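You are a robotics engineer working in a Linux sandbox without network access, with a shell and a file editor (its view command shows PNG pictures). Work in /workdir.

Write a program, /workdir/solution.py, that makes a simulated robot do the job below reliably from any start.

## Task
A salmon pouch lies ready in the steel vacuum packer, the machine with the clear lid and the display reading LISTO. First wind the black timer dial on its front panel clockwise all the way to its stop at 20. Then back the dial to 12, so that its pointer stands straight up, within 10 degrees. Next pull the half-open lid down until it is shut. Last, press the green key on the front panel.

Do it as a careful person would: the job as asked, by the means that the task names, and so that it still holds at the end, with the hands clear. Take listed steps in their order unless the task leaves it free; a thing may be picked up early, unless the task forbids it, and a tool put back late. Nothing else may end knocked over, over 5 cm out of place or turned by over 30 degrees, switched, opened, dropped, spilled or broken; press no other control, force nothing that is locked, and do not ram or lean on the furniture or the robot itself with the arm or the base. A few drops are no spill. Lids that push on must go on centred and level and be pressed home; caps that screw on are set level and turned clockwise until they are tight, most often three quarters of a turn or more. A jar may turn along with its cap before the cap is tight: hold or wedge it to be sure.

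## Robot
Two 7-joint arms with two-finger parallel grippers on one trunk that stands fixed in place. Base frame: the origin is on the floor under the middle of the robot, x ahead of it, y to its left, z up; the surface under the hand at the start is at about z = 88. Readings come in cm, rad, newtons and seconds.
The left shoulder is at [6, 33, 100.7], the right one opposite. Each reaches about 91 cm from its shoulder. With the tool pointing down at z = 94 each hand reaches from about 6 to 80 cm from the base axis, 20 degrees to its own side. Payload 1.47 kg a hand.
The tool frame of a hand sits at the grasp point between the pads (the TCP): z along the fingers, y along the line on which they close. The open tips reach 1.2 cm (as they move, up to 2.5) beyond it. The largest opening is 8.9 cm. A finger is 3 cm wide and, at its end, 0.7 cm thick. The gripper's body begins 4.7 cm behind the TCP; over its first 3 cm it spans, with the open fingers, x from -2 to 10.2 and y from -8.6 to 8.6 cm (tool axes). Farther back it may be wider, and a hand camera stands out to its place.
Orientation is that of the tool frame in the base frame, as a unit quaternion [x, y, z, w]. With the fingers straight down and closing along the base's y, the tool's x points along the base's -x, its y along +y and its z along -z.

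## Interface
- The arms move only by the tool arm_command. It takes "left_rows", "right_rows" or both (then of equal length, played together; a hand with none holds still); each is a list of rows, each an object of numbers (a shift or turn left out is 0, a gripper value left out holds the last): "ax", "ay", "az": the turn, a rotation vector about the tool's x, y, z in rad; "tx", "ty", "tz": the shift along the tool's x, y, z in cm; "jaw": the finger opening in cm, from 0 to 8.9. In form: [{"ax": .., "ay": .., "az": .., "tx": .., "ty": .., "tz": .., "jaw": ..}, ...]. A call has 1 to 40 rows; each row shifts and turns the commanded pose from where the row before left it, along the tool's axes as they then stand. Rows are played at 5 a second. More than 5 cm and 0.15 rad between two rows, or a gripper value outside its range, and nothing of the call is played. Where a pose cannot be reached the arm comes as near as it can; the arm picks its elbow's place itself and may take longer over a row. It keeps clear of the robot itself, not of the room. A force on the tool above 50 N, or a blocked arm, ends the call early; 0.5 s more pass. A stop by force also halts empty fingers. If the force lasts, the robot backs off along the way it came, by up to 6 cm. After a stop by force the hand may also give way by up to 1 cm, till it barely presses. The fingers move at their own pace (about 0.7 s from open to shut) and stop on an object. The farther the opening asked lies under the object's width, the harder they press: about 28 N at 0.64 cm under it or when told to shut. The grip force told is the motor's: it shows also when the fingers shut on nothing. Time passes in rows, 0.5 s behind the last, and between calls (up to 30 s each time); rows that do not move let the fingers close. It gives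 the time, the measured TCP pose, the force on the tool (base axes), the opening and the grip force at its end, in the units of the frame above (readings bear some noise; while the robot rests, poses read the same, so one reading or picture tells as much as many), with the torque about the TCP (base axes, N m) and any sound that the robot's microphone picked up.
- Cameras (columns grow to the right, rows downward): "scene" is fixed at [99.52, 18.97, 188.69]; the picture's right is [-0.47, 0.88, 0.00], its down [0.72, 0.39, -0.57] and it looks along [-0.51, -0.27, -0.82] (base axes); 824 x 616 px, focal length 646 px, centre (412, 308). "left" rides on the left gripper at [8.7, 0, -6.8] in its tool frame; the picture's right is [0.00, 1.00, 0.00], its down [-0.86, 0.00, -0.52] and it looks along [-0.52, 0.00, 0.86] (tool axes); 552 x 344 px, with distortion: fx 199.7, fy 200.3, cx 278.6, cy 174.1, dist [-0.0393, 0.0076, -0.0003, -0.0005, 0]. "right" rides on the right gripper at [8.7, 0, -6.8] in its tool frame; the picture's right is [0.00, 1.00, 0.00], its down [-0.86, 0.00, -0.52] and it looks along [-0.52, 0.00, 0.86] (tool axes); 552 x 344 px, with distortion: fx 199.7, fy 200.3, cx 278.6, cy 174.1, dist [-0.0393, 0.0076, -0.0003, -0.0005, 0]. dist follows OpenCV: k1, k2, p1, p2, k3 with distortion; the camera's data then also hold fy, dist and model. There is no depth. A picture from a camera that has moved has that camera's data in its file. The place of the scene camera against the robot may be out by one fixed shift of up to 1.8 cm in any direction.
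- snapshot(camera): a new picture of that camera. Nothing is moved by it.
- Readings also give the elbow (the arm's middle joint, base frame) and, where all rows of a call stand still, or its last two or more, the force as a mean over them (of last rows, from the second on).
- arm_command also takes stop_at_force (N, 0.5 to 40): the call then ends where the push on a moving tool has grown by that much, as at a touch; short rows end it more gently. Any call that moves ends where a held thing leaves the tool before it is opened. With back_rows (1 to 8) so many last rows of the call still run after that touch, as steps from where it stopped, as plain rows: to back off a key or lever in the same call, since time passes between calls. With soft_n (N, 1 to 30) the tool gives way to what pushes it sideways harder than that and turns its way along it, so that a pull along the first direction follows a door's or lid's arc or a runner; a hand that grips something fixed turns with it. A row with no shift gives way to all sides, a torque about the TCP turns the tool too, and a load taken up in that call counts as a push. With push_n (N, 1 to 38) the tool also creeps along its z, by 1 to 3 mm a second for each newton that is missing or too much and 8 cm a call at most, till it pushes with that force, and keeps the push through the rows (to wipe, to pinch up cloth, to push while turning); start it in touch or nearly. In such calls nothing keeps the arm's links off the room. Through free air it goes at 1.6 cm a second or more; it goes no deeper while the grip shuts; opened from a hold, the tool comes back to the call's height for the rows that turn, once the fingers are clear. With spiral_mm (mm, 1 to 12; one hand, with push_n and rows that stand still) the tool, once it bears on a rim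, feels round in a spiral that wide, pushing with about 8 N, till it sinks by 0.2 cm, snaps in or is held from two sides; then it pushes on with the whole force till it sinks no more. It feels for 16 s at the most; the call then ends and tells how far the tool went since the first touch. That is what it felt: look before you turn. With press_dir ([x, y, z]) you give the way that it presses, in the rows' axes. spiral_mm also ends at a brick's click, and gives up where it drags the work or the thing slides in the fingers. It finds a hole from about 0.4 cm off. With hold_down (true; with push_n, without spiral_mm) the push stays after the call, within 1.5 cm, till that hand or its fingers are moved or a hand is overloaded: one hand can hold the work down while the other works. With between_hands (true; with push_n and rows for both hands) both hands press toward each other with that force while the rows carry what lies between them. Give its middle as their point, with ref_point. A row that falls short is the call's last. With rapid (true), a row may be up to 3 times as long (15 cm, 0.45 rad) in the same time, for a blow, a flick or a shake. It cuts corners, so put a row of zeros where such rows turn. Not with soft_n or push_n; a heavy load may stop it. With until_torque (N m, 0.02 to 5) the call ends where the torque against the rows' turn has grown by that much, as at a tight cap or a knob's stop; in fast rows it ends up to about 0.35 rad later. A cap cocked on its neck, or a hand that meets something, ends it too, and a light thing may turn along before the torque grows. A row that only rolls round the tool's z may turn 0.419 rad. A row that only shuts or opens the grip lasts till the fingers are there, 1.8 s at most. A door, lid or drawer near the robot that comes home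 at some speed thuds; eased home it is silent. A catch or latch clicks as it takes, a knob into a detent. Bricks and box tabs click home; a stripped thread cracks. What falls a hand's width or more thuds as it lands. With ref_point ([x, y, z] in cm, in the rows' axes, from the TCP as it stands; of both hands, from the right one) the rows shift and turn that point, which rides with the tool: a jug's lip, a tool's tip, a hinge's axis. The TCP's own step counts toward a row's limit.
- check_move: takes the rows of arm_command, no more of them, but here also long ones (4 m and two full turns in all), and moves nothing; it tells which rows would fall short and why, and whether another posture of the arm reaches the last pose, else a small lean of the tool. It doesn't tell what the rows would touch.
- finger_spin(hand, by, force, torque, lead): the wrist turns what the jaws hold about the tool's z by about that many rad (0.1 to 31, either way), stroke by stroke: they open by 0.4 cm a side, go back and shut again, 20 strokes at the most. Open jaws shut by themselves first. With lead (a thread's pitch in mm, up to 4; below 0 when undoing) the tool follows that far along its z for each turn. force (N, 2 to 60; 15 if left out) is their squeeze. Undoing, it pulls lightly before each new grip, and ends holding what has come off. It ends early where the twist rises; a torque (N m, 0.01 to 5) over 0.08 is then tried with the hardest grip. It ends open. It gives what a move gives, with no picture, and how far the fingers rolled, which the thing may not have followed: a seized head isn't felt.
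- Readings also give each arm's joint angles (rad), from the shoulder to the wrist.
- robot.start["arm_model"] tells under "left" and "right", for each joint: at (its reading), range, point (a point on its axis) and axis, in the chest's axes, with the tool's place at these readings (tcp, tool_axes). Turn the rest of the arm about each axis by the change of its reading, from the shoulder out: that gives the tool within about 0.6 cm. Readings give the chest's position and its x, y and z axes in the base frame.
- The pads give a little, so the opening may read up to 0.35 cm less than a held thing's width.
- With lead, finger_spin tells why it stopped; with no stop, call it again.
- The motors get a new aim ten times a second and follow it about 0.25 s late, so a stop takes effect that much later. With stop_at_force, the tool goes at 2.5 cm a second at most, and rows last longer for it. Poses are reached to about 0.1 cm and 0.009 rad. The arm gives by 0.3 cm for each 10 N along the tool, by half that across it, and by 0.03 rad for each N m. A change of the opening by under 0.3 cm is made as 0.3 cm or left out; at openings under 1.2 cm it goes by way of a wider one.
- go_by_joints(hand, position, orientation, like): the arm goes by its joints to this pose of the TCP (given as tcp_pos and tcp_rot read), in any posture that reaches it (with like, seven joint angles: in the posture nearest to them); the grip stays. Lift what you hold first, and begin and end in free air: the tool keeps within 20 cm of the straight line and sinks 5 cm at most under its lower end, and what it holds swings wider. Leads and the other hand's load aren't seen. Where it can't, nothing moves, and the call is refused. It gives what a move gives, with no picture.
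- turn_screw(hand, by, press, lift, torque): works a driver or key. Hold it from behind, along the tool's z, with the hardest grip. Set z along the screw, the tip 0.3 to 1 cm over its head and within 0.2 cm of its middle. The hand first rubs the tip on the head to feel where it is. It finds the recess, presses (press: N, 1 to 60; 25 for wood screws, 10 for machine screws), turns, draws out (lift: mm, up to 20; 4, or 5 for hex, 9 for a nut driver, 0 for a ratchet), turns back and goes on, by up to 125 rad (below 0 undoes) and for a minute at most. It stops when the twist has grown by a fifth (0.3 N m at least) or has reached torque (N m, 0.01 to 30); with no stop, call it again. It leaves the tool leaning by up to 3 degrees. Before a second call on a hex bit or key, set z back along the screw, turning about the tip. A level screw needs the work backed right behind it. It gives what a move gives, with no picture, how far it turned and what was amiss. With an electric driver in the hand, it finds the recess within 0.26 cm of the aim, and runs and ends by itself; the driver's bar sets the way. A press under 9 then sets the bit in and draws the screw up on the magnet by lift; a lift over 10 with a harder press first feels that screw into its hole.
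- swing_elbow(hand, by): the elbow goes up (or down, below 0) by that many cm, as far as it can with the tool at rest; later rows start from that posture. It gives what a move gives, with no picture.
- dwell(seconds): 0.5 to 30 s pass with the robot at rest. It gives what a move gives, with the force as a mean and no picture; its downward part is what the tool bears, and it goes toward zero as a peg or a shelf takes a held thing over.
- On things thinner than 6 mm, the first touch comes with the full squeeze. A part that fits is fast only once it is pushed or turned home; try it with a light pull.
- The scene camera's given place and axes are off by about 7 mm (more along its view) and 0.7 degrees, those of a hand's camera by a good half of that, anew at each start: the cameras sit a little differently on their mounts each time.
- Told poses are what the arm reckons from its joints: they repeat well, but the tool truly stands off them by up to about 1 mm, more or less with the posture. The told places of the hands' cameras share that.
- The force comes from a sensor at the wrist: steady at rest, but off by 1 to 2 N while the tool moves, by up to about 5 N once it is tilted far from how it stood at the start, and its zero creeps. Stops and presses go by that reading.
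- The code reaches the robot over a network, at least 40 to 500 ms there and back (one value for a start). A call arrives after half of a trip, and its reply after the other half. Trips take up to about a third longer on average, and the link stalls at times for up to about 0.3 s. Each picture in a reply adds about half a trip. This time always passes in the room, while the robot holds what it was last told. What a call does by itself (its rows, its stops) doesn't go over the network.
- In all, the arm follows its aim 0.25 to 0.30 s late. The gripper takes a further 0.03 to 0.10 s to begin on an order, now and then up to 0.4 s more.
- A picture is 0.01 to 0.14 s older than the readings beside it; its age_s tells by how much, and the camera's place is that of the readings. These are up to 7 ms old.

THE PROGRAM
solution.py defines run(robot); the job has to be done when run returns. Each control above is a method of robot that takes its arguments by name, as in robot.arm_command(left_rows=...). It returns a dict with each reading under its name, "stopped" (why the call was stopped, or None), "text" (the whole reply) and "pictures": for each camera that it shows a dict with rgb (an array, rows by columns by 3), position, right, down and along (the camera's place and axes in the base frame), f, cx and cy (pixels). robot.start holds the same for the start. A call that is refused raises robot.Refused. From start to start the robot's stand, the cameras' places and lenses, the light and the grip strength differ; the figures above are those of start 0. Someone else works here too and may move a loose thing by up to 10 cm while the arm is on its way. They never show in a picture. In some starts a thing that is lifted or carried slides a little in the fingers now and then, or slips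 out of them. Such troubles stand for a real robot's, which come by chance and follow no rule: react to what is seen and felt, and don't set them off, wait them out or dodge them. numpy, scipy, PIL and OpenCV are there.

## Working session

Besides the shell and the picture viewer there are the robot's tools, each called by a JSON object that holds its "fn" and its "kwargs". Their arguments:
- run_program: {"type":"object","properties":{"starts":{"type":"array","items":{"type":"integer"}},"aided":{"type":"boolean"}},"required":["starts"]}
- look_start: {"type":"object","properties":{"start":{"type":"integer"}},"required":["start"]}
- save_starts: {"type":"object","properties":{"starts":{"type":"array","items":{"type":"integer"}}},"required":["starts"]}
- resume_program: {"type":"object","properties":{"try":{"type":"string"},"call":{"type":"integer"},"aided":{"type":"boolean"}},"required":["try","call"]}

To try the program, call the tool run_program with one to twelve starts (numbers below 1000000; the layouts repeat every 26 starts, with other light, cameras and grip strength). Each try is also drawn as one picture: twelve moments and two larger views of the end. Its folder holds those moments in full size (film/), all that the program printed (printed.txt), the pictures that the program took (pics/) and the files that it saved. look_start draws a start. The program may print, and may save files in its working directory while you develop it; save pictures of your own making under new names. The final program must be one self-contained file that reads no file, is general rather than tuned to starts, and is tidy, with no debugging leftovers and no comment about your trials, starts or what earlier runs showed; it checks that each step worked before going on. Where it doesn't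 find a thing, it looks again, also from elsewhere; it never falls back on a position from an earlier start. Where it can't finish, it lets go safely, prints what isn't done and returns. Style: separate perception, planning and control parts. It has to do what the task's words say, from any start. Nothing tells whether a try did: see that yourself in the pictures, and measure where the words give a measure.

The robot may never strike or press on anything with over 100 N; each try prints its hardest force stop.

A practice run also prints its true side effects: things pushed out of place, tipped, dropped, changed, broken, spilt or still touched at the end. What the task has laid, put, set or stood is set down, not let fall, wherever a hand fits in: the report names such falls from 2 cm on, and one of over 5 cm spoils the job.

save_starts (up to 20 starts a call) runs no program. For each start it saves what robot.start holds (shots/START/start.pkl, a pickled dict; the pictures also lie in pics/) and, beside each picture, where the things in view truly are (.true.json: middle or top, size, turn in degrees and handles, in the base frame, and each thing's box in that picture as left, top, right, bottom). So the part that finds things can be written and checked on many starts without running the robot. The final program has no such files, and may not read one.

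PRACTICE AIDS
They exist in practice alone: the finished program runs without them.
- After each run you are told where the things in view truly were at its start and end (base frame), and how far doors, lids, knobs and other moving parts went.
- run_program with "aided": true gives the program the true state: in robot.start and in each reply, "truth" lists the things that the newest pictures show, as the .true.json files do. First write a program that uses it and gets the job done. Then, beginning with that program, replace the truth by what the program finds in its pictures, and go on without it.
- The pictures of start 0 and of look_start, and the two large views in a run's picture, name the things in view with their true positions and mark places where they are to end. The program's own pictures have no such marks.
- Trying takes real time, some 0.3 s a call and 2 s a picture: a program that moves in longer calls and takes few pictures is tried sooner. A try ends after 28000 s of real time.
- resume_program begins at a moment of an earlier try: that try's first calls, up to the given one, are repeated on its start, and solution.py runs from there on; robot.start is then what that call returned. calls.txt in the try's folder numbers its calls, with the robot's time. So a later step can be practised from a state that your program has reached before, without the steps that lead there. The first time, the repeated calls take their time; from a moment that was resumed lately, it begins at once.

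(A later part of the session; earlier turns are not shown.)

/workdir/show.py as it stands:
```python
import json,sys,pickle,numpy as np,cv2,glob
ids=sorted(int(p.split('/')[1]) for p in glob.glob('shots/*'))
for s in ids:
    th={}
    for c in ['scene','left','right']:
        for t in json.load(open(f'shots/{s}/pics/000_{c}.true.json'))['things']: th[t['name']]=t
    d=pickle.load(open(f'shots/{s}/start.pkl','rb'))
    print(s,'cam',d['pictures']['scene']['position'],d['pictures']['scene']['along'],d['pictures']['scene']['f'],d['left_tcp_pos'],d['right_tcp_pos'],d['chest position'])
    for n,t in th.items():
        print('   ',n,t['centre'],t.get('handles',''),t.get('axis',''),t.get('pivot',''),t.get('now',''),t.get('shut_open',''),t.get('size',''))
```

```bash
cd /workdir; python3 show.py | grep -E "cam|dial|lid" | tail -39 | cut -c1-170
python3 - <<'E'
import cv2,numpy as np
ids=range(13,25)
ims=[cv2.resize(cv2.imread(f'/workdir/shots/{s}/pics/000_scene.png'),None,fx=.6,fy=.6,interpolation=cv2.INTER_AREA) for s in ids]
cv2.imwrite(f'/workdir/pics/m0.png',np.vstack([np.hstack(ims[i:i+4]) for i in (0,4,8)]))
ids=range(0,6)
ims=[cv2.imread(f'/workdir/shots/{s}/pics/000_{c}.png') for s in ids for c in ('left','right')]
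cv2.imwrite(f'/workdir/pics/m1.png',np.vstack([np.hstack(ims[i:i+4]) for i in (0,4,8)]))
E
```

```text
13 cam [ 79.55  34.17 190.35] [-0.3079 -0.426  -0.8507] 661.3 [32.7, 32.98, 122.96] [32.71, -33.03, 122.92] [-0.01, 0.01, 100.7]
    vacuum time dial [78.7, 6.2, 96.5] [[78.1, 6.8, 96.5]] [0.71, -0.71, 0.0] [79.6, 5.2, 96.5] 0.0 [0.0, 180.0] 
    vacuum packer lid [87.7, -24.1, 123.0] [[69.6, -6.0, 133.0]] [0.71, 0.71, 0.0] [102.6, -39.0, 111.2] 25.0 [0.0, 60.0] 
14 cam [107.49  37.39 163.51] [-0.6591 -0.487  -0.5731] 621.9 [32.69, 33.08, 122.94] [32.68, -33.0, 122.95] [0.01, 0.0, 100.71]
    vacuum time dial [75.1, 2.6, 96.5] [[74.5, 3.3, 96.5]] [0.71, -0.71, 0.0] [76.1, 1.7, 96.5] 0.0 [0.0, 180.0] 
    vacuum packer lid [84.2, -27.6, 123.0] [[66.1, -9.5, 133.0]] [0.71, 0.71, 0.0] [99.1, -42.5, 111.2] 25.0 [0.0, 60.0] 
15 cam [ 82.06  43.07 182.89] [-0.3353 -0.5166 -0.7878] 655.6 [32.67, 32.96, 122.96] [32.72, -33.03, 122.96] [0.01, -0.0, 100.7]
    vacuum time dial [78.7, 6.2, 96.5] [[78.1, 6.8, 96.5]] [0.71, -0.71, 0.0] [79.6, 5.2, 96.5] 0.0 [0.0, 180.0] 
    vacuum packer lid [87.7, -24.1, 123.0] [[69.6, -6.0, 133.0]] [0.71, 0.71, 0.0] [102.6, -39.0, 111.2] 25.0 [0.0, 60.0] 
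16 cam [ 82.27  49.32 175.71] [-0.3764 -0.6086 -0.6986] 666.5 [32.68, 32.98, 122.96] [32.71, -33.0, 122.95] [0.01, -0.0, 100.69]
    vacuum time dial [75.1, 2.6, 96.5] [[74.5, 3.3, 96.5]] [0.71, -0.71, 0.0] [76.1, 1.7, 96.5] 0.0 [0.0, 180.0] 
    vacuum packer lid [84.2, -27.6, 123.0] [[66.1, -9.5, 133.0]] [0.71, 0.71, 0.0] [99.1, -42.5, 111.2] 25.0 [0.0, 60.0] 
17 cam [100.28  30.56 179.11] [-0.5333 -0.3816 -0.755 ] 639.2 [32.71, 33.0, 122.94] [32.67, -32.95, 122.92] [-0.01, 0.01, 100.7]
    vacuum time dial [78.7, 6.2, 96.5] [[78.1, 6.8, 96.5]] [0.71, -0.71, 0.0] [79.6, 5.2, 96.5] 0.0 [0.0, 180.0] 
    vacuum packer lid [87.7, -24.1, 123.0] [[69.6, -6.0, 133.0]] [0.71, 0.71, 0.0] [102.6, -39.0, 111.2] 25.0 [0.0, 60.0] 
18 cam [ 90.54  39.63 179.13] [-0.4627 -0.4993 -0.7325] 640.9 [32.67, 33.05, 123.01] [32.66, -33.02, 122.94] [-0.03, -0.01, 100.7]
    vacuum time dial [75.1, 2.6, 96.5] [[74.5, 3.3, 96.5]] [0.71, -0.71, 0.0] [76.1, 1.7, 96.5] 0.0 [0.0, 180.0] 
    vacuum packer lid [84.2, -27.6, 123.0] [[66.1, -9.5, 133.0]] [0.71, 0.71, 0.0] [99.1, -42.5, 111.2] 25.0 [0.0, 60.0] 
19 cam [ 87.85  57.72 215.86] [-0.282  -0.4998 -0.819 ] 846.2 [32.7, 32.99, 122.94] [32.68, -32.93, 122.97] [-0.02, -0.01, 100.72]
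    vacuum time dial [78.7, 6.2, 96.5] [[78.1, 6.8, 96.5]] [0.71, -0.71, 0.0] [79.6, 5.2, 96.5] 0.0 [0.0, 180.0] 
    vacuum packer lid [87.7, -24.1, 123.0] [[69.6, -6.0, 133.0]] [0.71, 0.71, 0.0] [102.6, -39.0, 111.2] 25.0 [0.0, 60.0] 
20 cam [ 87.58  60.37 213.39] [-0.2959 -0.5297 -0.7949] 846.2 [32.71, 32.96, 122.99] [32.69, -33.01, 122.94] [-0.01, -0.01, 100.72]
    vacuum time dial [75.1, 2.6, 96.5] [[74.5, 3.3, 96.5]] [0.71, -0.71, 0.0] [76.1, 1.7, 96.5] 0.0 [0.0, 180.0] 
    vacuum packer lid [84.2, -27.6, 123.0] [[66.1, -9.5, 133.0]] [0.71, 0.71, 0.0] [99.1, -42.5, 111.2] 25.0 [0.0, 60.0] 
21 cam [107.73  67.74 194.48] [-0.4704 -0.5907 -0.6556] 846.2 [32.73, 32.99, 122.99] [32.68, -33.02, 122.95] [-0.02, -0.01, 100.7]
    vacuum time dial [75.1, 2.6, 96.5] [[74.5, 3.3, 96.5]] [0.71, -0.71, 0.0] [76.1, 1.7, 96.5] 0.0 [0.0, 180.0] 
    vacuum packer lid [84.2, -27.6, 123.0] [[66.1, -9.5, 133.0]] [0.71, 0.71, 0.0] [99.1, -42.5, 111.2] 25.0 [0.0, 60.0] 
22 cam [ 87.85  49.47 171.46] [-0.444  -0.6134 -0.6532] 646.4 [32.65, 33.03, 122.95] [32.69, -33.0, 122.96] [-0.0, 0.01, 100.71]
    vacuum time dial [75.1, 2.6, 96.5] [[74.5, 3.3, 96.5]] [0.71, -0.71, 0.0] [76.1, 1.7, 96.5] 0.0 [0.0, 180.0] 
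    vacuum packer lid [84.2, -27.6, 123.0] [[66.1, -9.5, 133.0]] [0.71, 0.71, 0.0] [99.1, -42.5, 111.2] 25.0 [0.0, 60.0] 
23 cam [ 77.76  35.23 193.  ] [-0.1513 -0.4961 -0.855 ] 816.5 [32.67, 32.96, 122.98] [32.7, -33.01, 122.94] [-0.01, -0.0, 100.7]
    vacuum time dial [82.2, 2.6, 96.5] [[81.6, 3.3, 96.5]] [0.71, -0.71, 0.0] [83.2, 1.7, 96.5] 0.0 [0.0, 180.0] 
    vacuum packer lid [91.3, -27.6, 123.0] [[73.1, -9.5, 133.0]] [0.71, 0.71, 0.0] [106.1, -42.5, 111.2] 25.0 [0.0, 60.0] 
24 cam [ 84.6   26.38 191.58] [-0.3851 -0.3458 -0.8556] 657.7 [32.75, 33.01, 122.93] [32.72, -33.0, 122.95] [-0.01, 0.01, 100.71]
    vacuum time dial [75.1, 2.6, 96.5] [[74.5, 3.3, 96.5]] [0.71, -0.71, 0.0] [76.1, 1.7, 96.5] 0.0 [0.0, 180.0] 
    vacuum packer lid [84.2, -27.6, 123.0] [[66.1, -9.5, 133.0]] [0.71, 0.71, 0.0] [99.1, -42.5, 111.2] 25.0 [0.0, 60.0] 
25 cam [101.38  38.17 220.03] [-0.4105 -0.3413 -0.8456] 846.2 [32.7, 32.97, 122.96] [32.71, -33.07, 122.94] [0.01, -0.0, 100.7]
    vacuum time dial [75.1, 2.6, 96.5] [[74.5, 3.3, 96.5]] [0.71, -0.71, 0.0] [76.1, 1.7, 96.5] 0.0 [0.0, 180.0] 
    vacuum packer lid [84.2, -27.6, 123.0] [[66.1, -9.5, 133.0]] [0.71, 0.71, 0.0] [99.1, -42.5, 111.2] 25.0 [0.0, 60.0] 
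```

View /workdir/pics/m0.png

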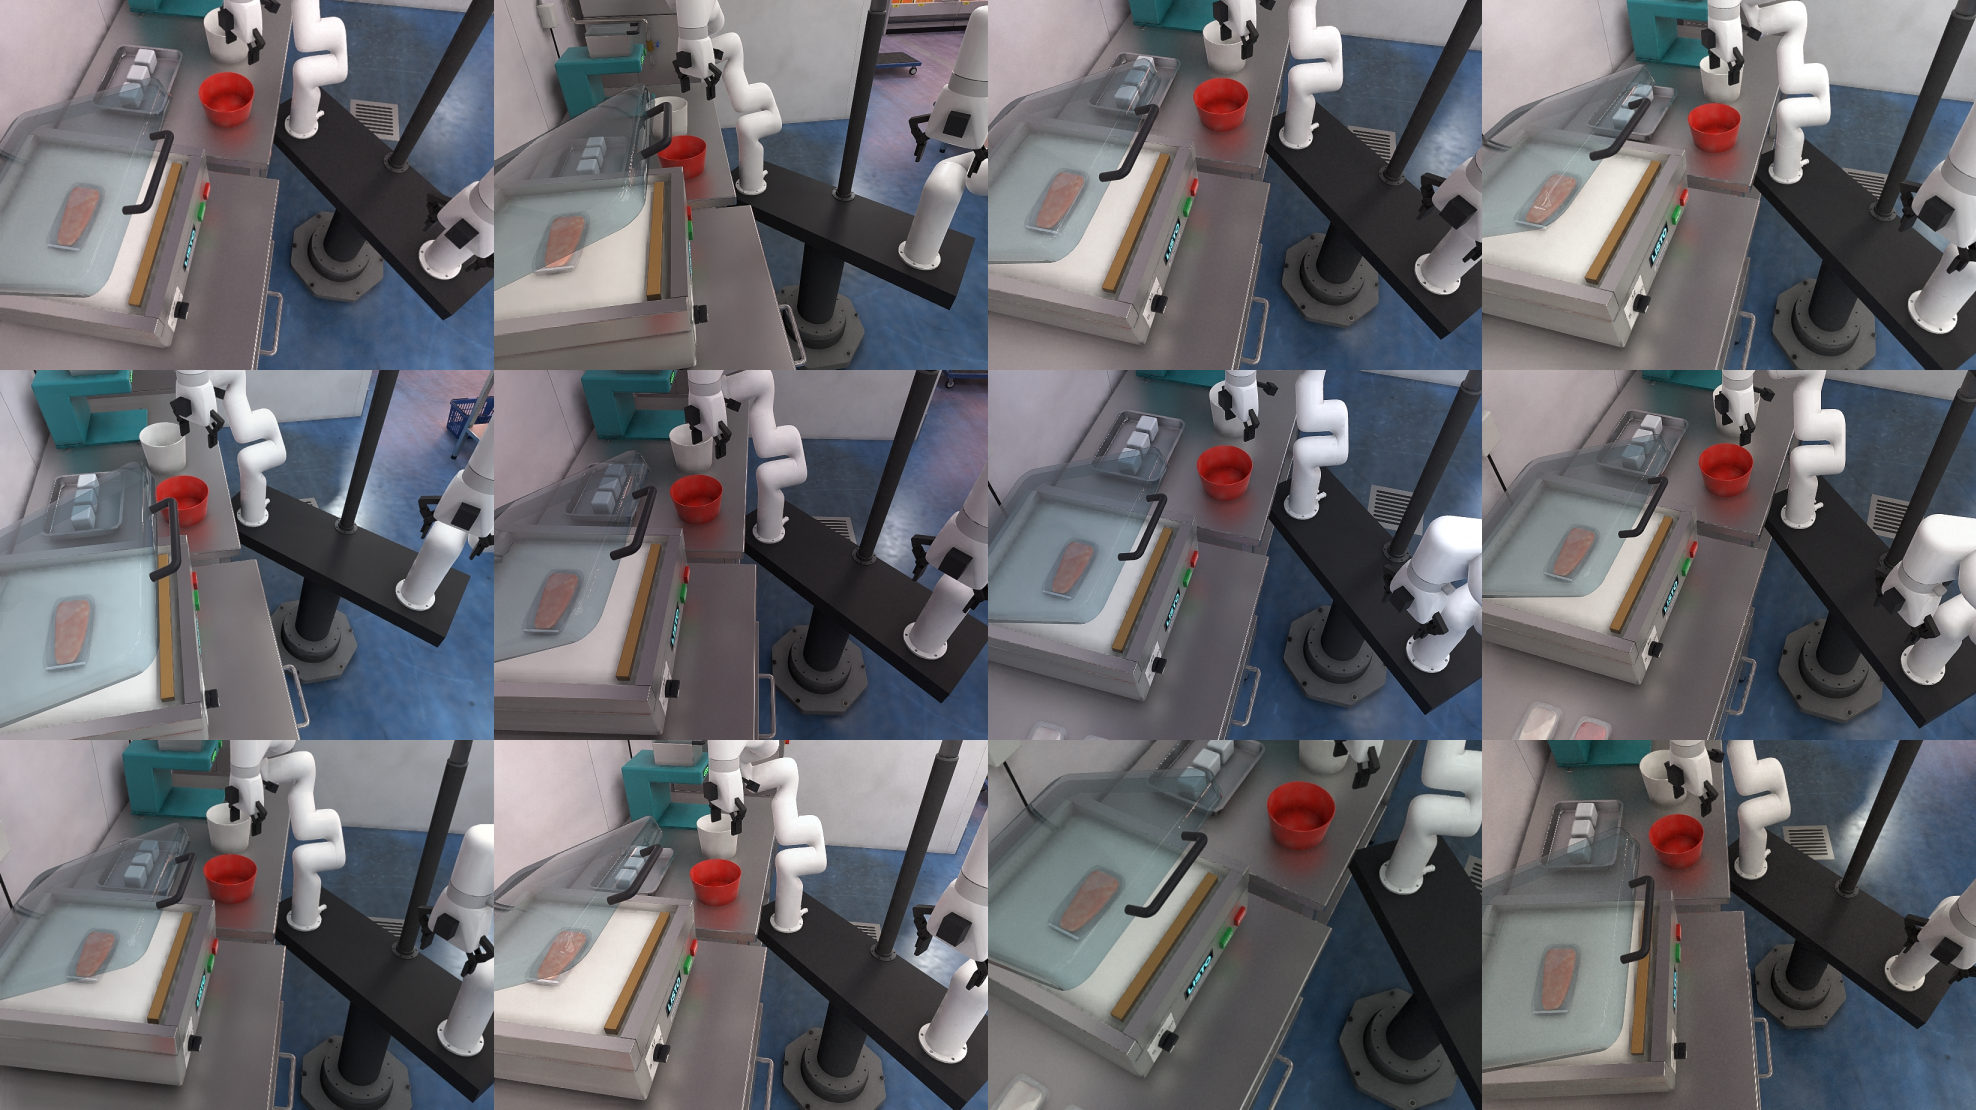

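View /workdir/pics/m1.png

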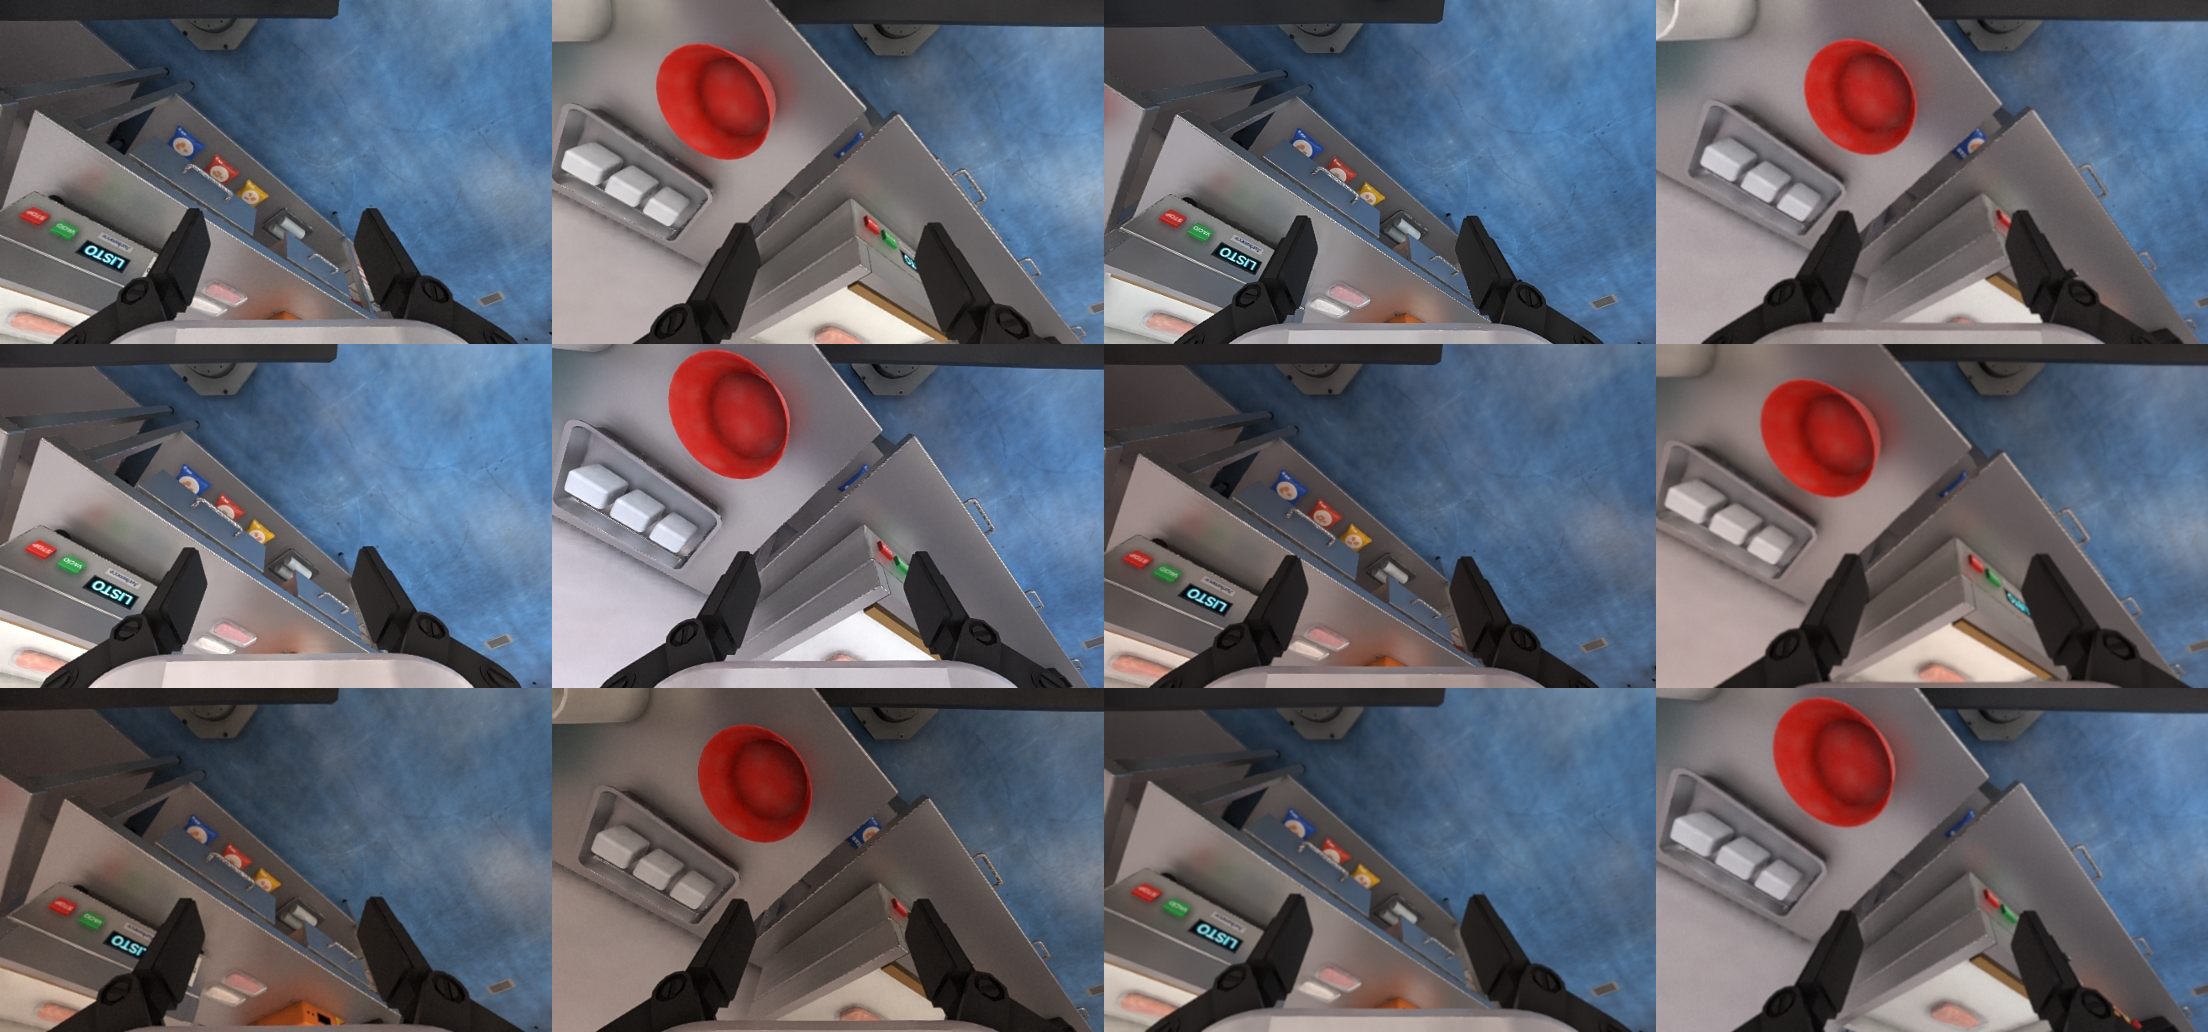

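```bash
cd /workdir; cat > kin.py <<'E'
import numpy as np, pickle
from scipy.spatial.transform import Rotation as Rot
from scipy.optimize import least_squares
d=pickle.load(open('/workdir/shots/0/start.pkl','rb'))
CH=np.array(d['chest position'])
def fk(q,hand='left'):
    m=d['arm_model'][hand]
    R=np.eye(3);t=np.zeros(3);pts=[]
    for i in range(7):
        p=np.array(m['point'][i]);a=np.array(m['axis'][i])
        pts.append(R@p+t+CH)
        Ri=Rot.from_rotvec(a/np.linalg.norm(a)*(q[i]-m['at'][i])).as_matrix()
        t=t+R@(p-Ri@p);R=R@Ri
    return R@np.array(m['tcp'])+t+CH, R@np.array(m['tool_axes']).T, np.array(pts)
def ik(p,R,q0,hand='left',w=0.01):
    rg=np.array(d['arm_model'][hand]['range'])
    def f(q):
        P,Q,_=fk(q,hand)
        return np.r_[P-p,30*Rot.from_matrix(Q@R.T).as_rotvec(),w*(q-q0)]
    r=least_squares(f,np.clip(q0,rg[:,0]+1e-3,rg[:,1]-1e-3),bounds=(rg[:,0],rg[:,1]))
    return r.x,np.linalg.norm(r.fun[:6])
if __name__=='__main__':
    np.set_printoptions(precision=2,suppress=True,linewidth=200)
    n=np.array([1,-1,0])/2**.5;up=np.array([0,0,1.]);r=np.cross(n,up)
    R=np.c_[up,r,n]
    q0=np.array(d['arm_model']['left']['at'])
    print(fk(q0))
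    rng=np.random.default_rng(0)
    rg=np.array(d['arm_model']['left']['range'])
    for k in range(25):
        q,e=ik(np.array([78.1,-.3,96.5]),R,rng.uniform(rg[:,0],rg[:,1]) if k else q0)
        if e<.1:
            P=fk(q)[2];print(q,P[2],P[3],P[4],P[6])
E
python3 kin.py
cat > solution.py <<'E'
import numpy as np
from scipy.spatial.transform import Rotation as Rot
UP=np.array([0,0,1.])
def rows_to(p0,R0,p1,R1,step=3.0,turn=0.12):
    rv=Rot.from_matrix(R0.T@R1).as_rotvec()
    n=int(max(1,np.ceil(np.linalg.norm(p1-p0)/step),np.ceil(np.linalg.norm(rv)/turn)))
    rows=[];R=R0
    for i in range(n):
        t=R.T@(p1-p0)/n
        rows.append(dict(tx=t[0],ty=t[1],tz=t[2],ax=rv[0]/n,ay=rv[1]/n,az=rv[2]/n))
        R=R@Rot.from_rotvec(rv/n).as_matrix()
    return [{k:float(v) for k,v in r.items()} for r in rows]
def run(robot):
    s=robot.start
    th={t['name']:t for t in s['truth']} if isinstance(s['truth'],list) else None
    print(s['truth'])
    dial=np.array(th['vacuum time dial']['handles'][0]);key=np.array(th['vacuum start key']['handles'][0])
    n=np.array([1,-1,0])/2**.5;r=np.cross(n,UP)
    R=np.c_[UP,r,n]
    st=[s]
    def go(p,R):
        s=st[0]
        rows=rows_to(np.array(s['left_tcp_pos']),Rot.from_quat(s['left_tcp_rot']).as_matrix(),p,R)
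        print('check',robot.check_move(left_rows=rows[:40])['text'])
        for i in range(0,len(rows),40):
            st[0]=robot.arm_command(left_rows=rows[i:i+40])
        print('want',p.round(2),Rot.from_matrix(R).as_quat().round(3));print(st[0]['text'],list(st[0]['pictures']))
    mid=(dial+key)/2
    def pitch(a): return R@Rot.from_rotvec([0,a,0]).as_matrix()
    go(mid-28*n+UP*22,pitch(-0.8))
    go(mid-28*n+UP*18,pitch(0.2))
    robot.snapshot(camera='left')
    go(mid-20*n+UP*5,pitch(0))
    robot.snapshot(camera='left')
    go(dial-12*n+UP*2,pitch(0))
    robot.snapshot(camera='left')
    go(dial-5*n+UP*0,pitch(0))
    robot.snapshot(camera='left')
    robot.snapshot(camera='scene')
E
```

```text
(array([ 32.73,  33.01, 123.  ]), array([[-1., -0.,  0.],
       [-0.,  1., -0.],
       [-0., -0., -1.]]), array([[  6.  ,  32.99, 100.73],
       [  6.  ,  32.99, 100.73],
       [  5.81,  56.19, 118.62],
       [  8.67,  53.52, 122.12],
       [ 27.62,  38.65, 147.67],
       [ 27.62,  38.65, 147.67],
       [ 32.72,  33.01, 137.98]]))
[ 2.72 -1.74 -1.46  1.59  0.12 -0.38 -1.89] [32.33 44.79 95.66] [34.56 40.07 96.24] [55.55 12.04 98.87] [67.51 10.29 96.5 ]
[ 1.2   1.37 -1.33  1.59  3.05  1.14 -1.84] [ 16.43   6.24 106.57] [ 21.27   7.85 105.33] [55.48 11.97 98.53] [67.51 10.29 96.5 ]
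[-0.34  1.11  1.07  1.38  2.25  0.34  3.05] [ 30.74  41.72 113.77] [ 33.33  37.75 111.52] [ 61.12  17.62 104.07] [67.51 10.29 96.5 ]
[-0.22  1.3   0.84  1.36 -0.91 -0.61 -0.13] [ 33.55  39.03 108.65] [ 35.32  35.41 105.29] [59.96 16.46 88.97] [67.51 10.29 96.5 ]
[-1.9  -1.64  1.61  1.59 -3.05  1.14 -1.61] [15.57  5.38 98.64] [20.52  7.1  98.47] [55.28 11.78 96.78] [67.51 10.29 96.5 ]
[ 1.24  1.64 -1.54  1.59 -3.05  1.14 -1.61] [15.57  5.38 98.64] [20.52  7.1  98.47] [55.28 11.78 96.78] [67.51 10.29 96.5 ]
[ 1.24  1.64 -1.54  1.59 -3.05  1.14 -1.61] [15.57  5.38 98.64] [20.52  7.1  98.47] [55.28 11.78 96.78] [67.51 10.29 96.5 ]
[ 0.05  0.79  0.4   1.47  2.39  0.66 -2.82] [ 26.89  32.   121.25] [ 30.18  29.81 117.8 ] [ 58.97  15.46 103.72] [67.51 10.29 96.5 ]
[ 1.14  1.21 -1.18  1.58  2.95  1.12 -1.98] [ 17.38   8.06 111.08] [ 22.09   9.43 109.22] [55.73 12.23 99.55] [67.51 10.29 96.5 ]
[ 0.68  1.45 -1.14  1.09 -0.17 -1.14  1.23] [ 28.59  14.68 104.31] [ 31.81  18.23 102.17] [65.71 22.21 93.93] [67.51 10.29 96.5 ]
[-0.38  1.72  1.63  1.09 -3.05 -0.08  1.32] [32.92 43.65 96.26] [34.9  38.8  96.55] [65.86 22.35 94.62] [67.51 10.29 96.5 ]
[ 1.11  1.15 -1.12  1.58  2.91  1.1  -2.04] [ 17.83   9.02 112.72] [ 22.48  10.26 110.63] [55.86 12.35 99.94] [67.51 10.29 96.5 ]
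[ 2.75 -1.64 -1.52  1.12  2.72 -0.06  1.91] [33.02 44.13 98.71] [35.04 39.29 98.99] [65.73 22.22 99.  ] [67.51 10.29 96.5 ]
[-3.05 -1.15 -2.88  1.24 -0.81 -0.84  0.33] [ 32.62  30.67 112.75] [ 34.58  29.13 108.12] [62.41 18.9  89.32] [67.51 10.29 96.5 ]
[ 2.74 -1.29 -1.85  1.32  2.24  0.2   2.83] [ 31.89  44.05 108.84] [ 34.24  39.56 107.46] [ 62.32  18.82 103.73] [67.51 10.29 96.5 ]
[ 0.75  0.82 -0.55  1.54  2.64  0.95 -2.41] [ 21.71  18.43 120.72] [ 25.82  18.36 117.44] [ 57.06  13.56 102.16] [67.51 10.29 96.5 ]
[ 1.24  1.64 -1.54  1.59 -3.05  1.14 -1.61] [15.57  5.38 98.64] [20.52  7.1  98.47] [55.28 11.78 96.78] [67.51 10.29 96.5 ]
[-0.4   1.82  1.84  1.56  0.41 -0.4  -2.28] [32.15 44.02 93.45] [34.43 39.49 94.78] [ 56.59  13.08 101.47] [67.51 10.29 96.5 ]
[-0.38  1.77  1.63  1.11 -2.77 -0.06  0.99] [32.65 43.66 94.86] [34.66 38.82 95.16] [65.16 21.65 92.36] [67.51 10.29 96.5 ]
```

{"fn": "run_program", "kwargs": {"starts": [0], "aided": true}}

```text
start 0: the program ran to its end; ended at 16 s after 15 calls; force stops 0; side effects: none; picture: runs/003_start0/film.png
truly, at the start (base frame, cm): vacuum time dial middle [78.7, -0.9, 96.5], turned to 0.0 degrees (shut 0.0, open 180.0); vacuum packer lid middle [87.7, -31.2, 123.0], turned to 25.0 degrees (shut 0.0, open 60.0); vacuum start key middle [61.0, -19.9, 96.5], slid to -0.0 (shut 0.0, open 0.5); vacuum stop key middle [56.4, -24.5, 96.5], slid to -0.0 (shut 0.0, open 0.5); ice bowl middle [30.8, -52.0, 92.5], turned 45.0 degrees
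truly, at the end (base frame, cm): vacuum time dial middle [78.7, -0.9, 96.5], turned to 0.0 degrees (shut 0.0, open 180.0); vacuum packer lid middle [87.7, -31.2, 123.0], turned to 25.0 degrees (shut 0.0, open 60.0); vacuum start key middle [61.0, -19.9, 96.5], slid to -0.0 (shut 0.0, open 0.5); packing counter first drawer middle [70.5, 0.2, 75.3], slid to 0.0 (shut 0.0, open 34.0); tuna pouch middle [103.7, 12.3, 89.2]; vacuum stop key middle [56.4, -24.5, 96.5], slid to -0.0 (shut 0.0, open 0.5); ice bowl middle [30.8, -52.0, 92.5], turned 45.0 degrees; salmon pouch middle [87.4, -30.8, 107.2]; cod pouch middle [112.9, 3.1, 89.2]
truly, parts that move: vacuum time dial turns from 0 (shut) to 180 (open) degrees: 0 at the start, 0 to 0 on the way, 0 at the end; vacuum packer lid turns from 0 (shut) to 60 (open) degrees: 25 at the start, 25 to 25 on the way, 25 at the end; vacuum start key slides from 0 (shut) to 5 (open) mm: -0 at the start, -0 to -0 on the way, -0 at the end; vacuum stop key slides from 0 (shut) to 5 (open) mm: -0 at the start, -0 to -0 on the way, -0 at the end; packing counter first drawer slides from 0 (shut) to 340 (open) mm: 0 at the start, 0 to 0 on the way, 0 at the end
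cp_pos: [55.26, 4.24, 101.57]
left_tcp_rot: [0.654, -0.271, 0.654, 0.269]
left_force: [-0.2, 0.2, 0.1]
left_ft_torque: [-0.02, 0.02, 0.01]
left_grip_width: 8.88
left_grasp_force: 0.1
left_joint angles: [2.398, -0.97, -1.88, 2.517, -0.337, -1.009, -0.78]
left_elbow: [27.8, 46.29, 115.89]
right_tcp_pos: [32.73, -33.04, 122.92]
right_tcp_rot: [0.001, 1.0, -0.001, -0.001]
right_force: [0.2, 0.0, -0.1]
right_ft_torque: [0.0, 0.03, 0.01]
right_grip_width: 8.88
right_grasp_force: 0.1
right_joint angles: [1.136, -0.728, -0.52, 1.724, -0.382, 2.046, -2.59]
right_elbow: [1.61, -48.71, 125.6]
left joints allow a turn about the tool's z of: [2.967, -5.236]
chest position: [0.01, -0.02, 100.73]
chest axes: [[1.0, -0.0001, -0.0001], [0.0001, 1.0, 0.0001], [0.0001, -0.0001, 1.0]] []
check every row is in reach
want [69.61  8.19 98.5 ] [ 0.653 -0.271  0.653  0.271]
time_s: 13.2
left_tcp_pos: [69.65, 8.18, 98.49]
left_tcp_rot: [0.654, -0.271, 0.653, 0.269]
left_force: [0.2, 0.5, 0.1]
left_ft_torque: [-0.01, 0.01, -0.05]
left_grip_width: 8.88
left_grasp_force: 0.0
left_joint angles: [2.402, -1.295, -1.937, 2.03, -0.646, -0.606, -0.728]
left_elbow: [30.5, 48.7, 106.9]
right_tcp_pos: [32.72, -33.03, 122.92]
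right_tcp_rot: [0.001, 1.0, 0.0, 0.0]
right_force: [0.0, 0.0, 0.0]
right_ft_torque: [-0.01, 0.0, 0.01]
right_grip_width: 8.88
right_grasp_force: 0.1
right_joint angles: [1.136, -0.728, -0.522, 1.724, -0.382, 2.046, -2.59]
right_elbow: [1.61, -48.71, 125.6]
left joints allow a turn about the tool's z of: [3.142, -5.585]
chest position: [-0.0, -0.01, 100.73]
chest axes: [[1.0, 0.0, 0.0], [0.0, 1.0, 0.0], [0.0, 0.0, 1.0]] []
check every row is in reach
want [74.56  3.24 96.5 ] [ 0.653 -0.271  0.653  0.271]
time_s: 15.2
left_tcp_pos: [74.55, 3.21, 96.63]
left_tcp_rot: [0.652, -0.269, 0.653, 0.274]
left_force: [0.0, 0.2, 0.1]
left_ft_torque: [-0.03, 0.01, 0.01]
left_grip_width: 8.88
left_grasp_force: 0.1
left_joint angles: [2.611, -1.436, -1.925, 1.738, -0.661, -0.527, -0.752]
left_elbow: [33.68, 43.59, 102.8]
right_tcp_pos: [32.72, -33.04, 122.92]
right_tcp_rot: [0.001, 1.0, -0.001, 0.0]
right_force: [-0.1, -0.1, -0.1]
right_ft_torque: [0.01, -0.01, 0.0]
right_grip_width: 8.88
right_grasp_force: 0.0
right_joint angles: [1.136, -0.728, -0.52, 1.724, -0.382, 2.046, -2.59]
right_elbow: [1.61, -48.71, 125.6]
left joints allow a turn about the tool's z of: [3.142, -5.76]
chest position: [-0.0, -0.01, 100.73]
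chest axes: [[1.0, -0.0001, 0.0], [0.0001, 1.0, 0.0], [0.0, 0.0, 1.0]] []
```

```bash
cd /workdir/runs/003_start0; ls . pics film; cat calls.txt | cut -c1-200; grep -E "check|want|left_joint|allow|left_tcp_pos" printed.txt; head -1 printed.txt | cut -c1-300
```

```text
.:
calls.txt
film
film.png
pics
printed.txt
solution.py

film:
00_0s.png
01_0s.png
02_5s.png
03_5s.png
04_5s.png
05_11s.png
06_11s.png
07_16s.png
08_16s.png
09_16s.png
10_16s.png
11_16s.png

pics:
000_left.json
000_left.png
000_right.json
000_right.png
000_scene.json
000_scene.png
006_left.json
006_left.png
010_left.json
010_left.png
013_left.json
013_left.png
016_left.json
016_left.png
017_scene.json
017_scene.png
1 0.1 s check_move
2 5.2 s arm_command
3 5.4 s check_move
4 8.0 s arm_command
5 8.2 s snapshot
6 8.6 s check_move
7 10.6 s arm_command
8 10.8 s snapshot
9 11.2 s check_move
10 13.2 s arm_command
11 13.4 s snapshot
12 13.8 s check_move
13 15.2 s arm_command
14 15.4 s snapshot
15 15.8 s snapshot
check every row is in reach
want [ 49.5   9.9 118.5] [ 0.856 -0.355  0.347  0.144]
left_tcp_pos: [49.45, 9.96, 118.47]
left_joint angles: [1.026, -0.522, -0.496, 2.187, -0.054, 0.667, -0.262]
left joints allow a turn about the tool's z of: [3.491, -3.84]
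check every row is in reach
want [ 49.5   9.9 114.5] [ 0.585 -0.242  0.715  0.296]
left_tcp_pos: [49.45, 9.87, 114.41]
left_joint angles: [1.925, -0.874, -1.464, 2.724, -0.391, -0.986, -0.632]
left joints allow a turn about the tool's z of: [3.142, -5.236]
check every row is in reach
want [ 55.16   4.24 101.5 ] [ 0.653 -0.271  0.653  0.271]
left_tcp_pos: [55.26, 4.24, 101.57]
left_joint angles: [2.398, -0.97, -1.88, 2.517, -0.337, -1.009, -0.78]
left joints allow a turn about the tool's z of: [2.967, -5.236]
check every row is in reach
want [69.61  8.19 98.5 ] [ 0.653 -0.271  0.653  0.271]
left_tcp_pos: [69.65, 8.18, 98.49]
left_joint angles: [2.402, -1.295, -1.937, 2.03, -0.646, -0.606, -0.728]
left joints allow a turn about the tool's z of: [3.142, -5.585]
check every row is in reach
want [74.56  3.24 96.5 ] [ 0.653 -0.271  0.653  0.271]
left_tcp_pos: [74.55, 3.21, 96.63]
left_joint angles: [2.611, -1.436, -1.925, 1.738, -0.661, -0.527, -0.752]
left joints allow a turn about the tool's z of: [3.142, -5.76]
[{'name': 'vacuum time dial', 'centre': [78.7, -0.9, 96.5], 'handles': [[78.1, -0.3, 96.5]], 'moves': 'turns', 'axis': [0.71, -0.71, 0.0], 'pivot': [79.6, -1.8, 96.5], 'now': 0.0, 'shut_open': [0.0, 180.0]}, {'name': 'vacuum packer lid', 'centre': [87.7, -31.2, 123.0], 'handles': [[69.6, -13.0, 133.
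```

View /workdir/runs/003_start0/film.png

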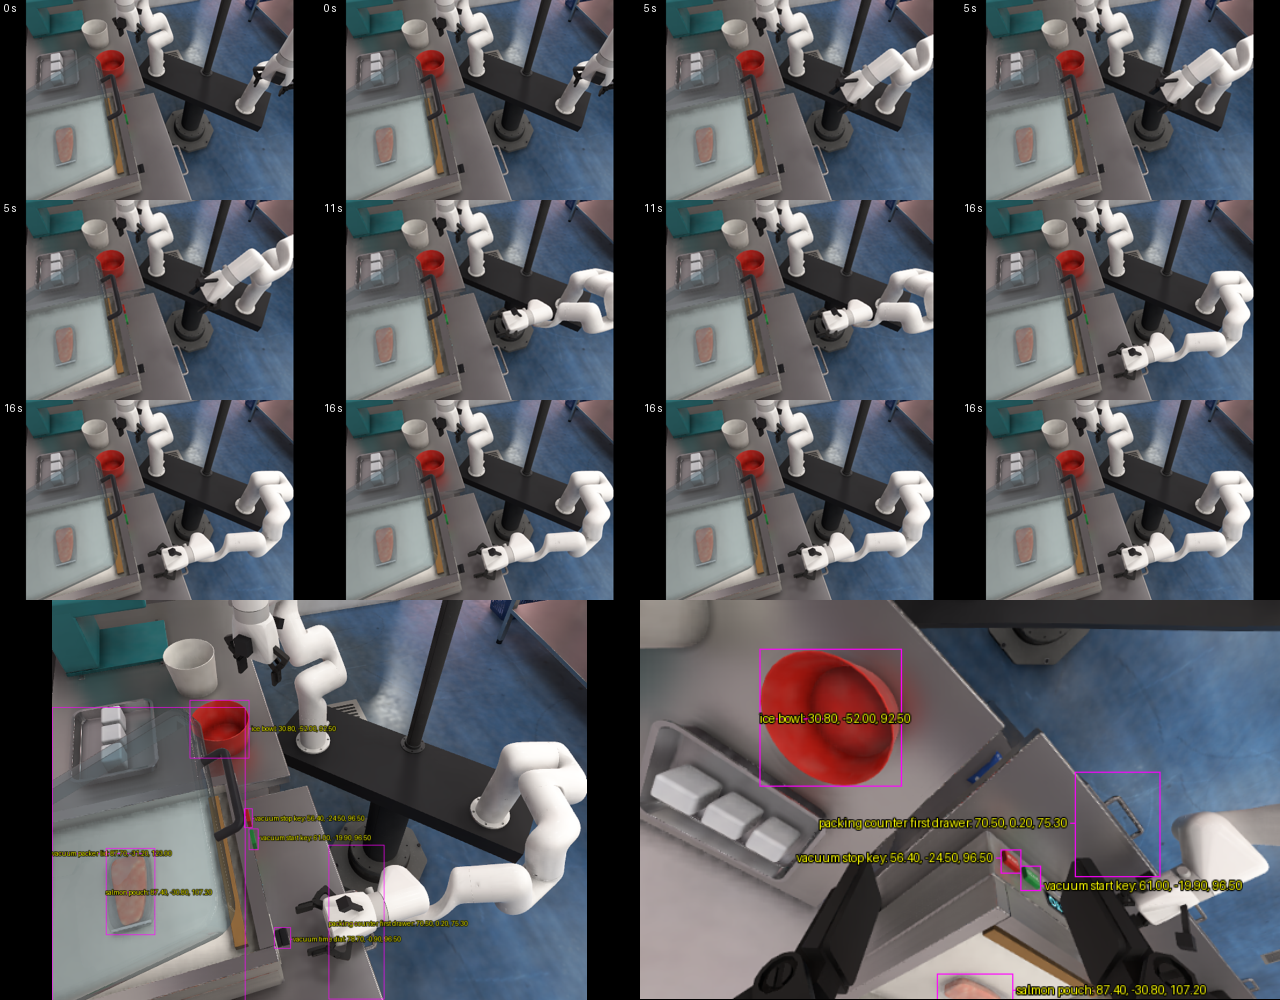

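```bash
cd /workdir/runs/003_start0/pics; python3 - <<'E'
import cv2,numpy as np
ims=[cv2.resize(cv2.imread(f'{k}_left.png'),None,fx=1.7,fy=1.7,interpolation=cv2.INTER_CUBIC) for k in ('006','010','013','016')]
cv2.imwrite('/workdir/pics/m0.png',np.vstack([np.hstack(ims[:2]),np.hstack(ims[2:])]))
E
```

```text
(no output)
```

View /workdir/pics/m0.png

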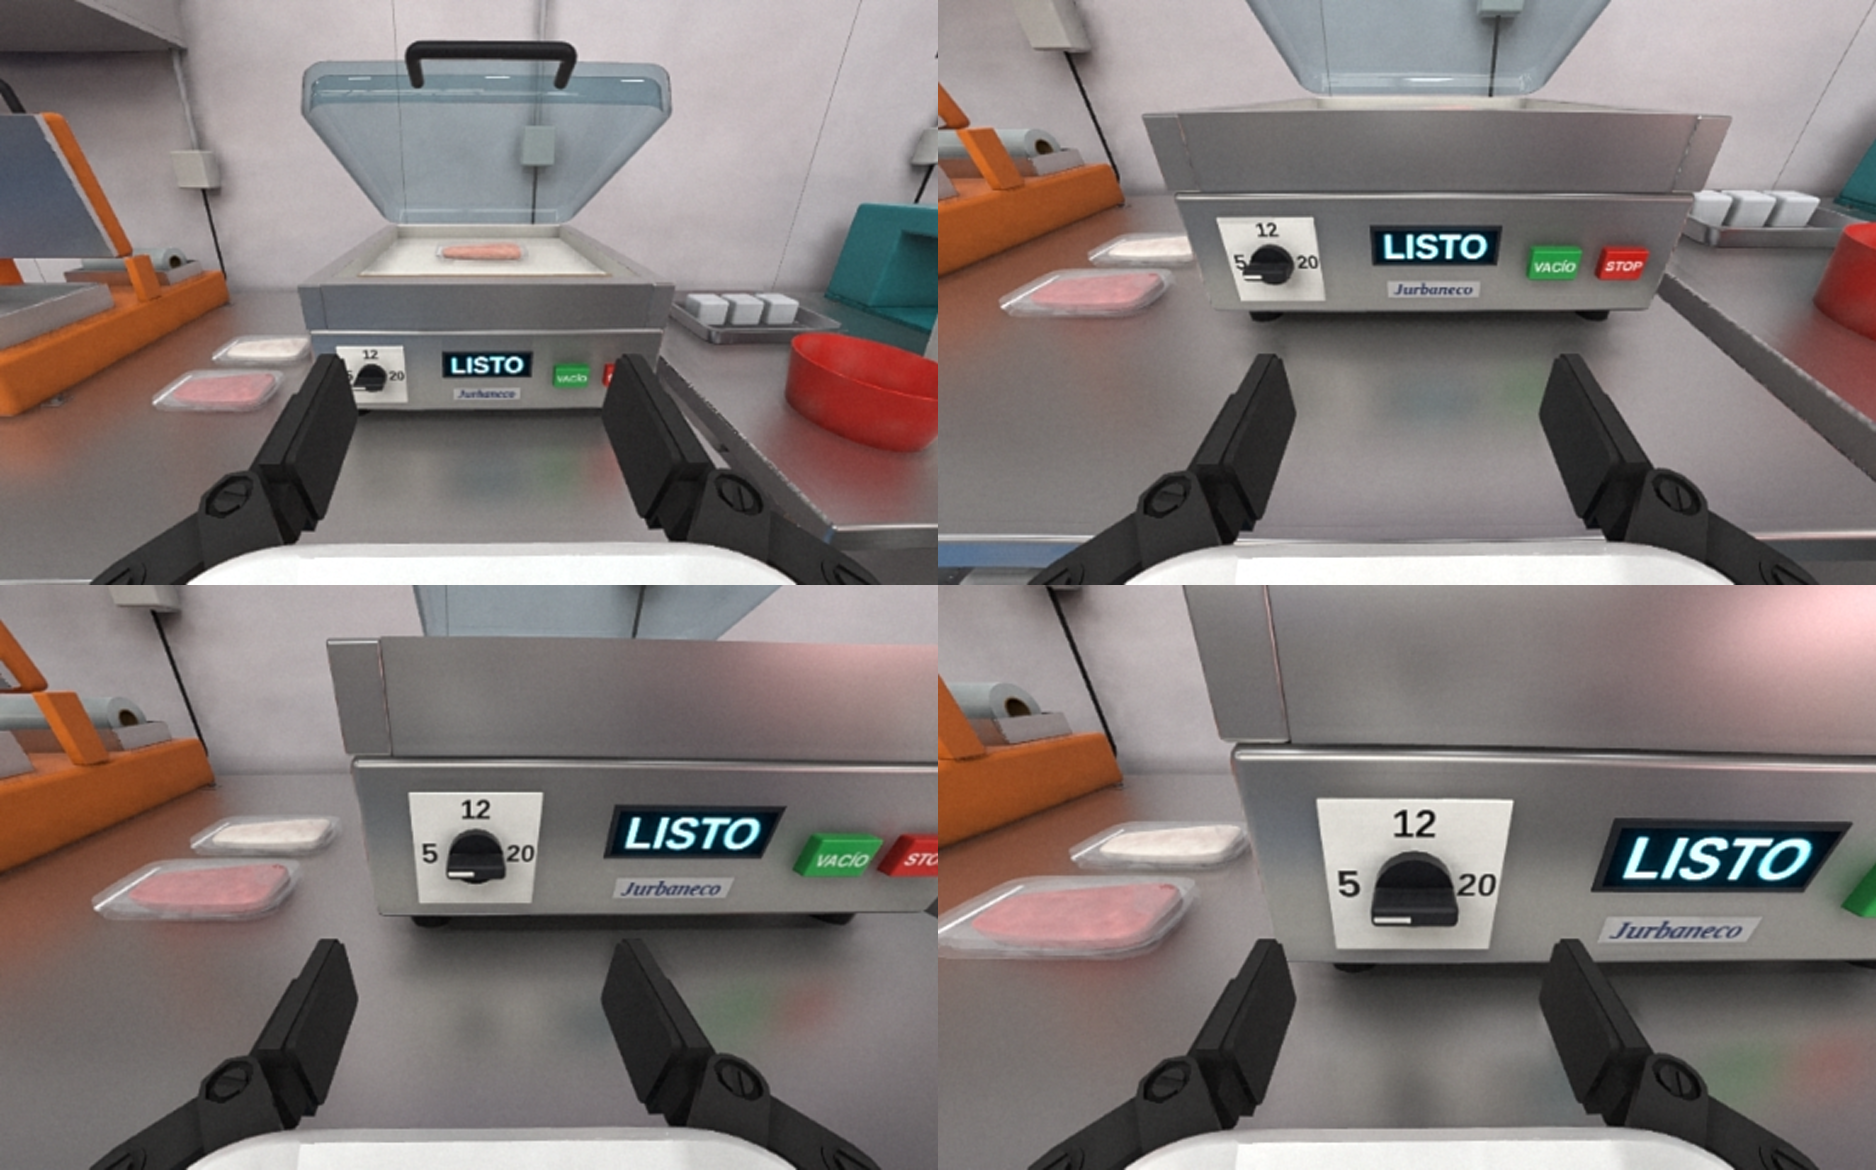

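```bash
cd /workdir; cat > geo.py <<'E'
import numpy as np, cv2, json
def load(path):
    c=json.load(open(path+'.json')); c={k:(np.array(v) if isinstance(v,list) else v) for k,v in c.items()}
    c['rgb']=cv2.imread(path+'.png')[...,::-1].copy(); return c
def K(c): return np.array([[c['f'],0,c['cx']],[0,c.get('fy',c['f']),c['cy']],[0,0,1.]])
def D(c): return np.array(c.get('dist',np.zeros(5)),float)
def RC(c): return np.array([c['right'],c['down'],c['along']])
def proj(c,P):
    X=(np.asarray(P,float).reshape(-1,3)-c['position'])@RC(c).T
    return cv2.projectPoints(X,np.zeros(3),np.zeros(3),K(c),D(c))[0].reshape(np.shape(P)[:-1]+(2,))
def ray(c,uv):
    x=cv2.undistortPoints(np.array(uv,float).reshape(-1,1,2),K(c),D(c)).reshape(-1,2)
    d=np.c_[x,np.ones(len(x))]@RC(c); return d/np.linalg.norm(d,axis=1)[:,None]
def rect(c,o,a,b,ar,br,s):
    A,B=np.meshgrid(np.arange(ar[0],ar[1],1/s),np.arange(br[1],br[0],-1/s))
    uv=proj(c,o+A[...,None]*a+B[...,None]*b).astype(np.float32)
    return cv2.remap(c['rgb'],uv[...,0],uv[...,1],cv2.INTER_CUBIC)
n=np.array([1,-1,0])/2**.5;UP=np.array([0,0,1.]);r=np.cross(n,UP)
def tri(cs,uvs):
    A=np.zeros((3,3));b=np.zeros(3)
    for c,uv in zip(cs,uvs):
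        d=ray(c,uv)[0];M=np.eye(3)-np.outer(d,d);A+=M;b+=M@c['position']
    p=np.linalg.solve(A,b)
    return p,[np.round(proj(c,p)-uv,1) for c,uv in zip(cs,uvs)]
E
python3 - <<'E'
from geo import *
o=np.array([79.6,-1.8,96.5])
out=[]
for k in ('006','010','013','016'):
    c=load(f'runs/003_start0/pics/{k}_left')
    im=rect(c,o,r,UP,(-10,40),(-7,7),30)
    for x in range(-10,40,2):
        cv2.line(im,((x+10)*30,0),((x+10)*30,12),(255,255,0),1);cv2.putText(im,str(x),((x+10)*30+2,22),0,.4,(255,255,0))
    for z in range(-6,7,2):
        cv2.line(im,(0,(7-z)*30),(12,(7-z)*30),(255,255,0),1);cv2.putText(im,str(z),(14,(7-z)*30+4),0,.4,(255,255,0))
    cv2.drawMarker(im,(300,210),(255,0,0))
    out.append(im)
cv2.imwrite('pics/m0.png',np.vstack(out)[...,::-1])
import kin
print(kin.fk(np.array([2.611,-1.436,-1.925,1.738,-0.661,-0.527,-0.752])))
E
```

```text
(array([74.53667327,  3.20885824, 96.70643405]), array([[ 8.35587411e-04, -7.09076726e-01,  7.05131996e-01],
       [ 7.38148957e-03, -7.05108705e-01, -7.09061035e-01],
       [ 9.99973377e-01,  5.79745248e-03,  4.64498088e-03]]), array([[  6.        ,  32.99      , 100.73      ],
       [  6.        ,  32.99      , 100.73      ],
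       [ 31.03738981,  47.6846574 , 104.67009584],
       [ 33.74364084,  43.56711203, 102.85887375],
       [ 53.45375296,  17.00275916,  91.07462422],
       [ 53.45375296,  17.00275916,  91.07462422],
       [ 63.97485716,  13.83166583,  96.63935544]]))
```

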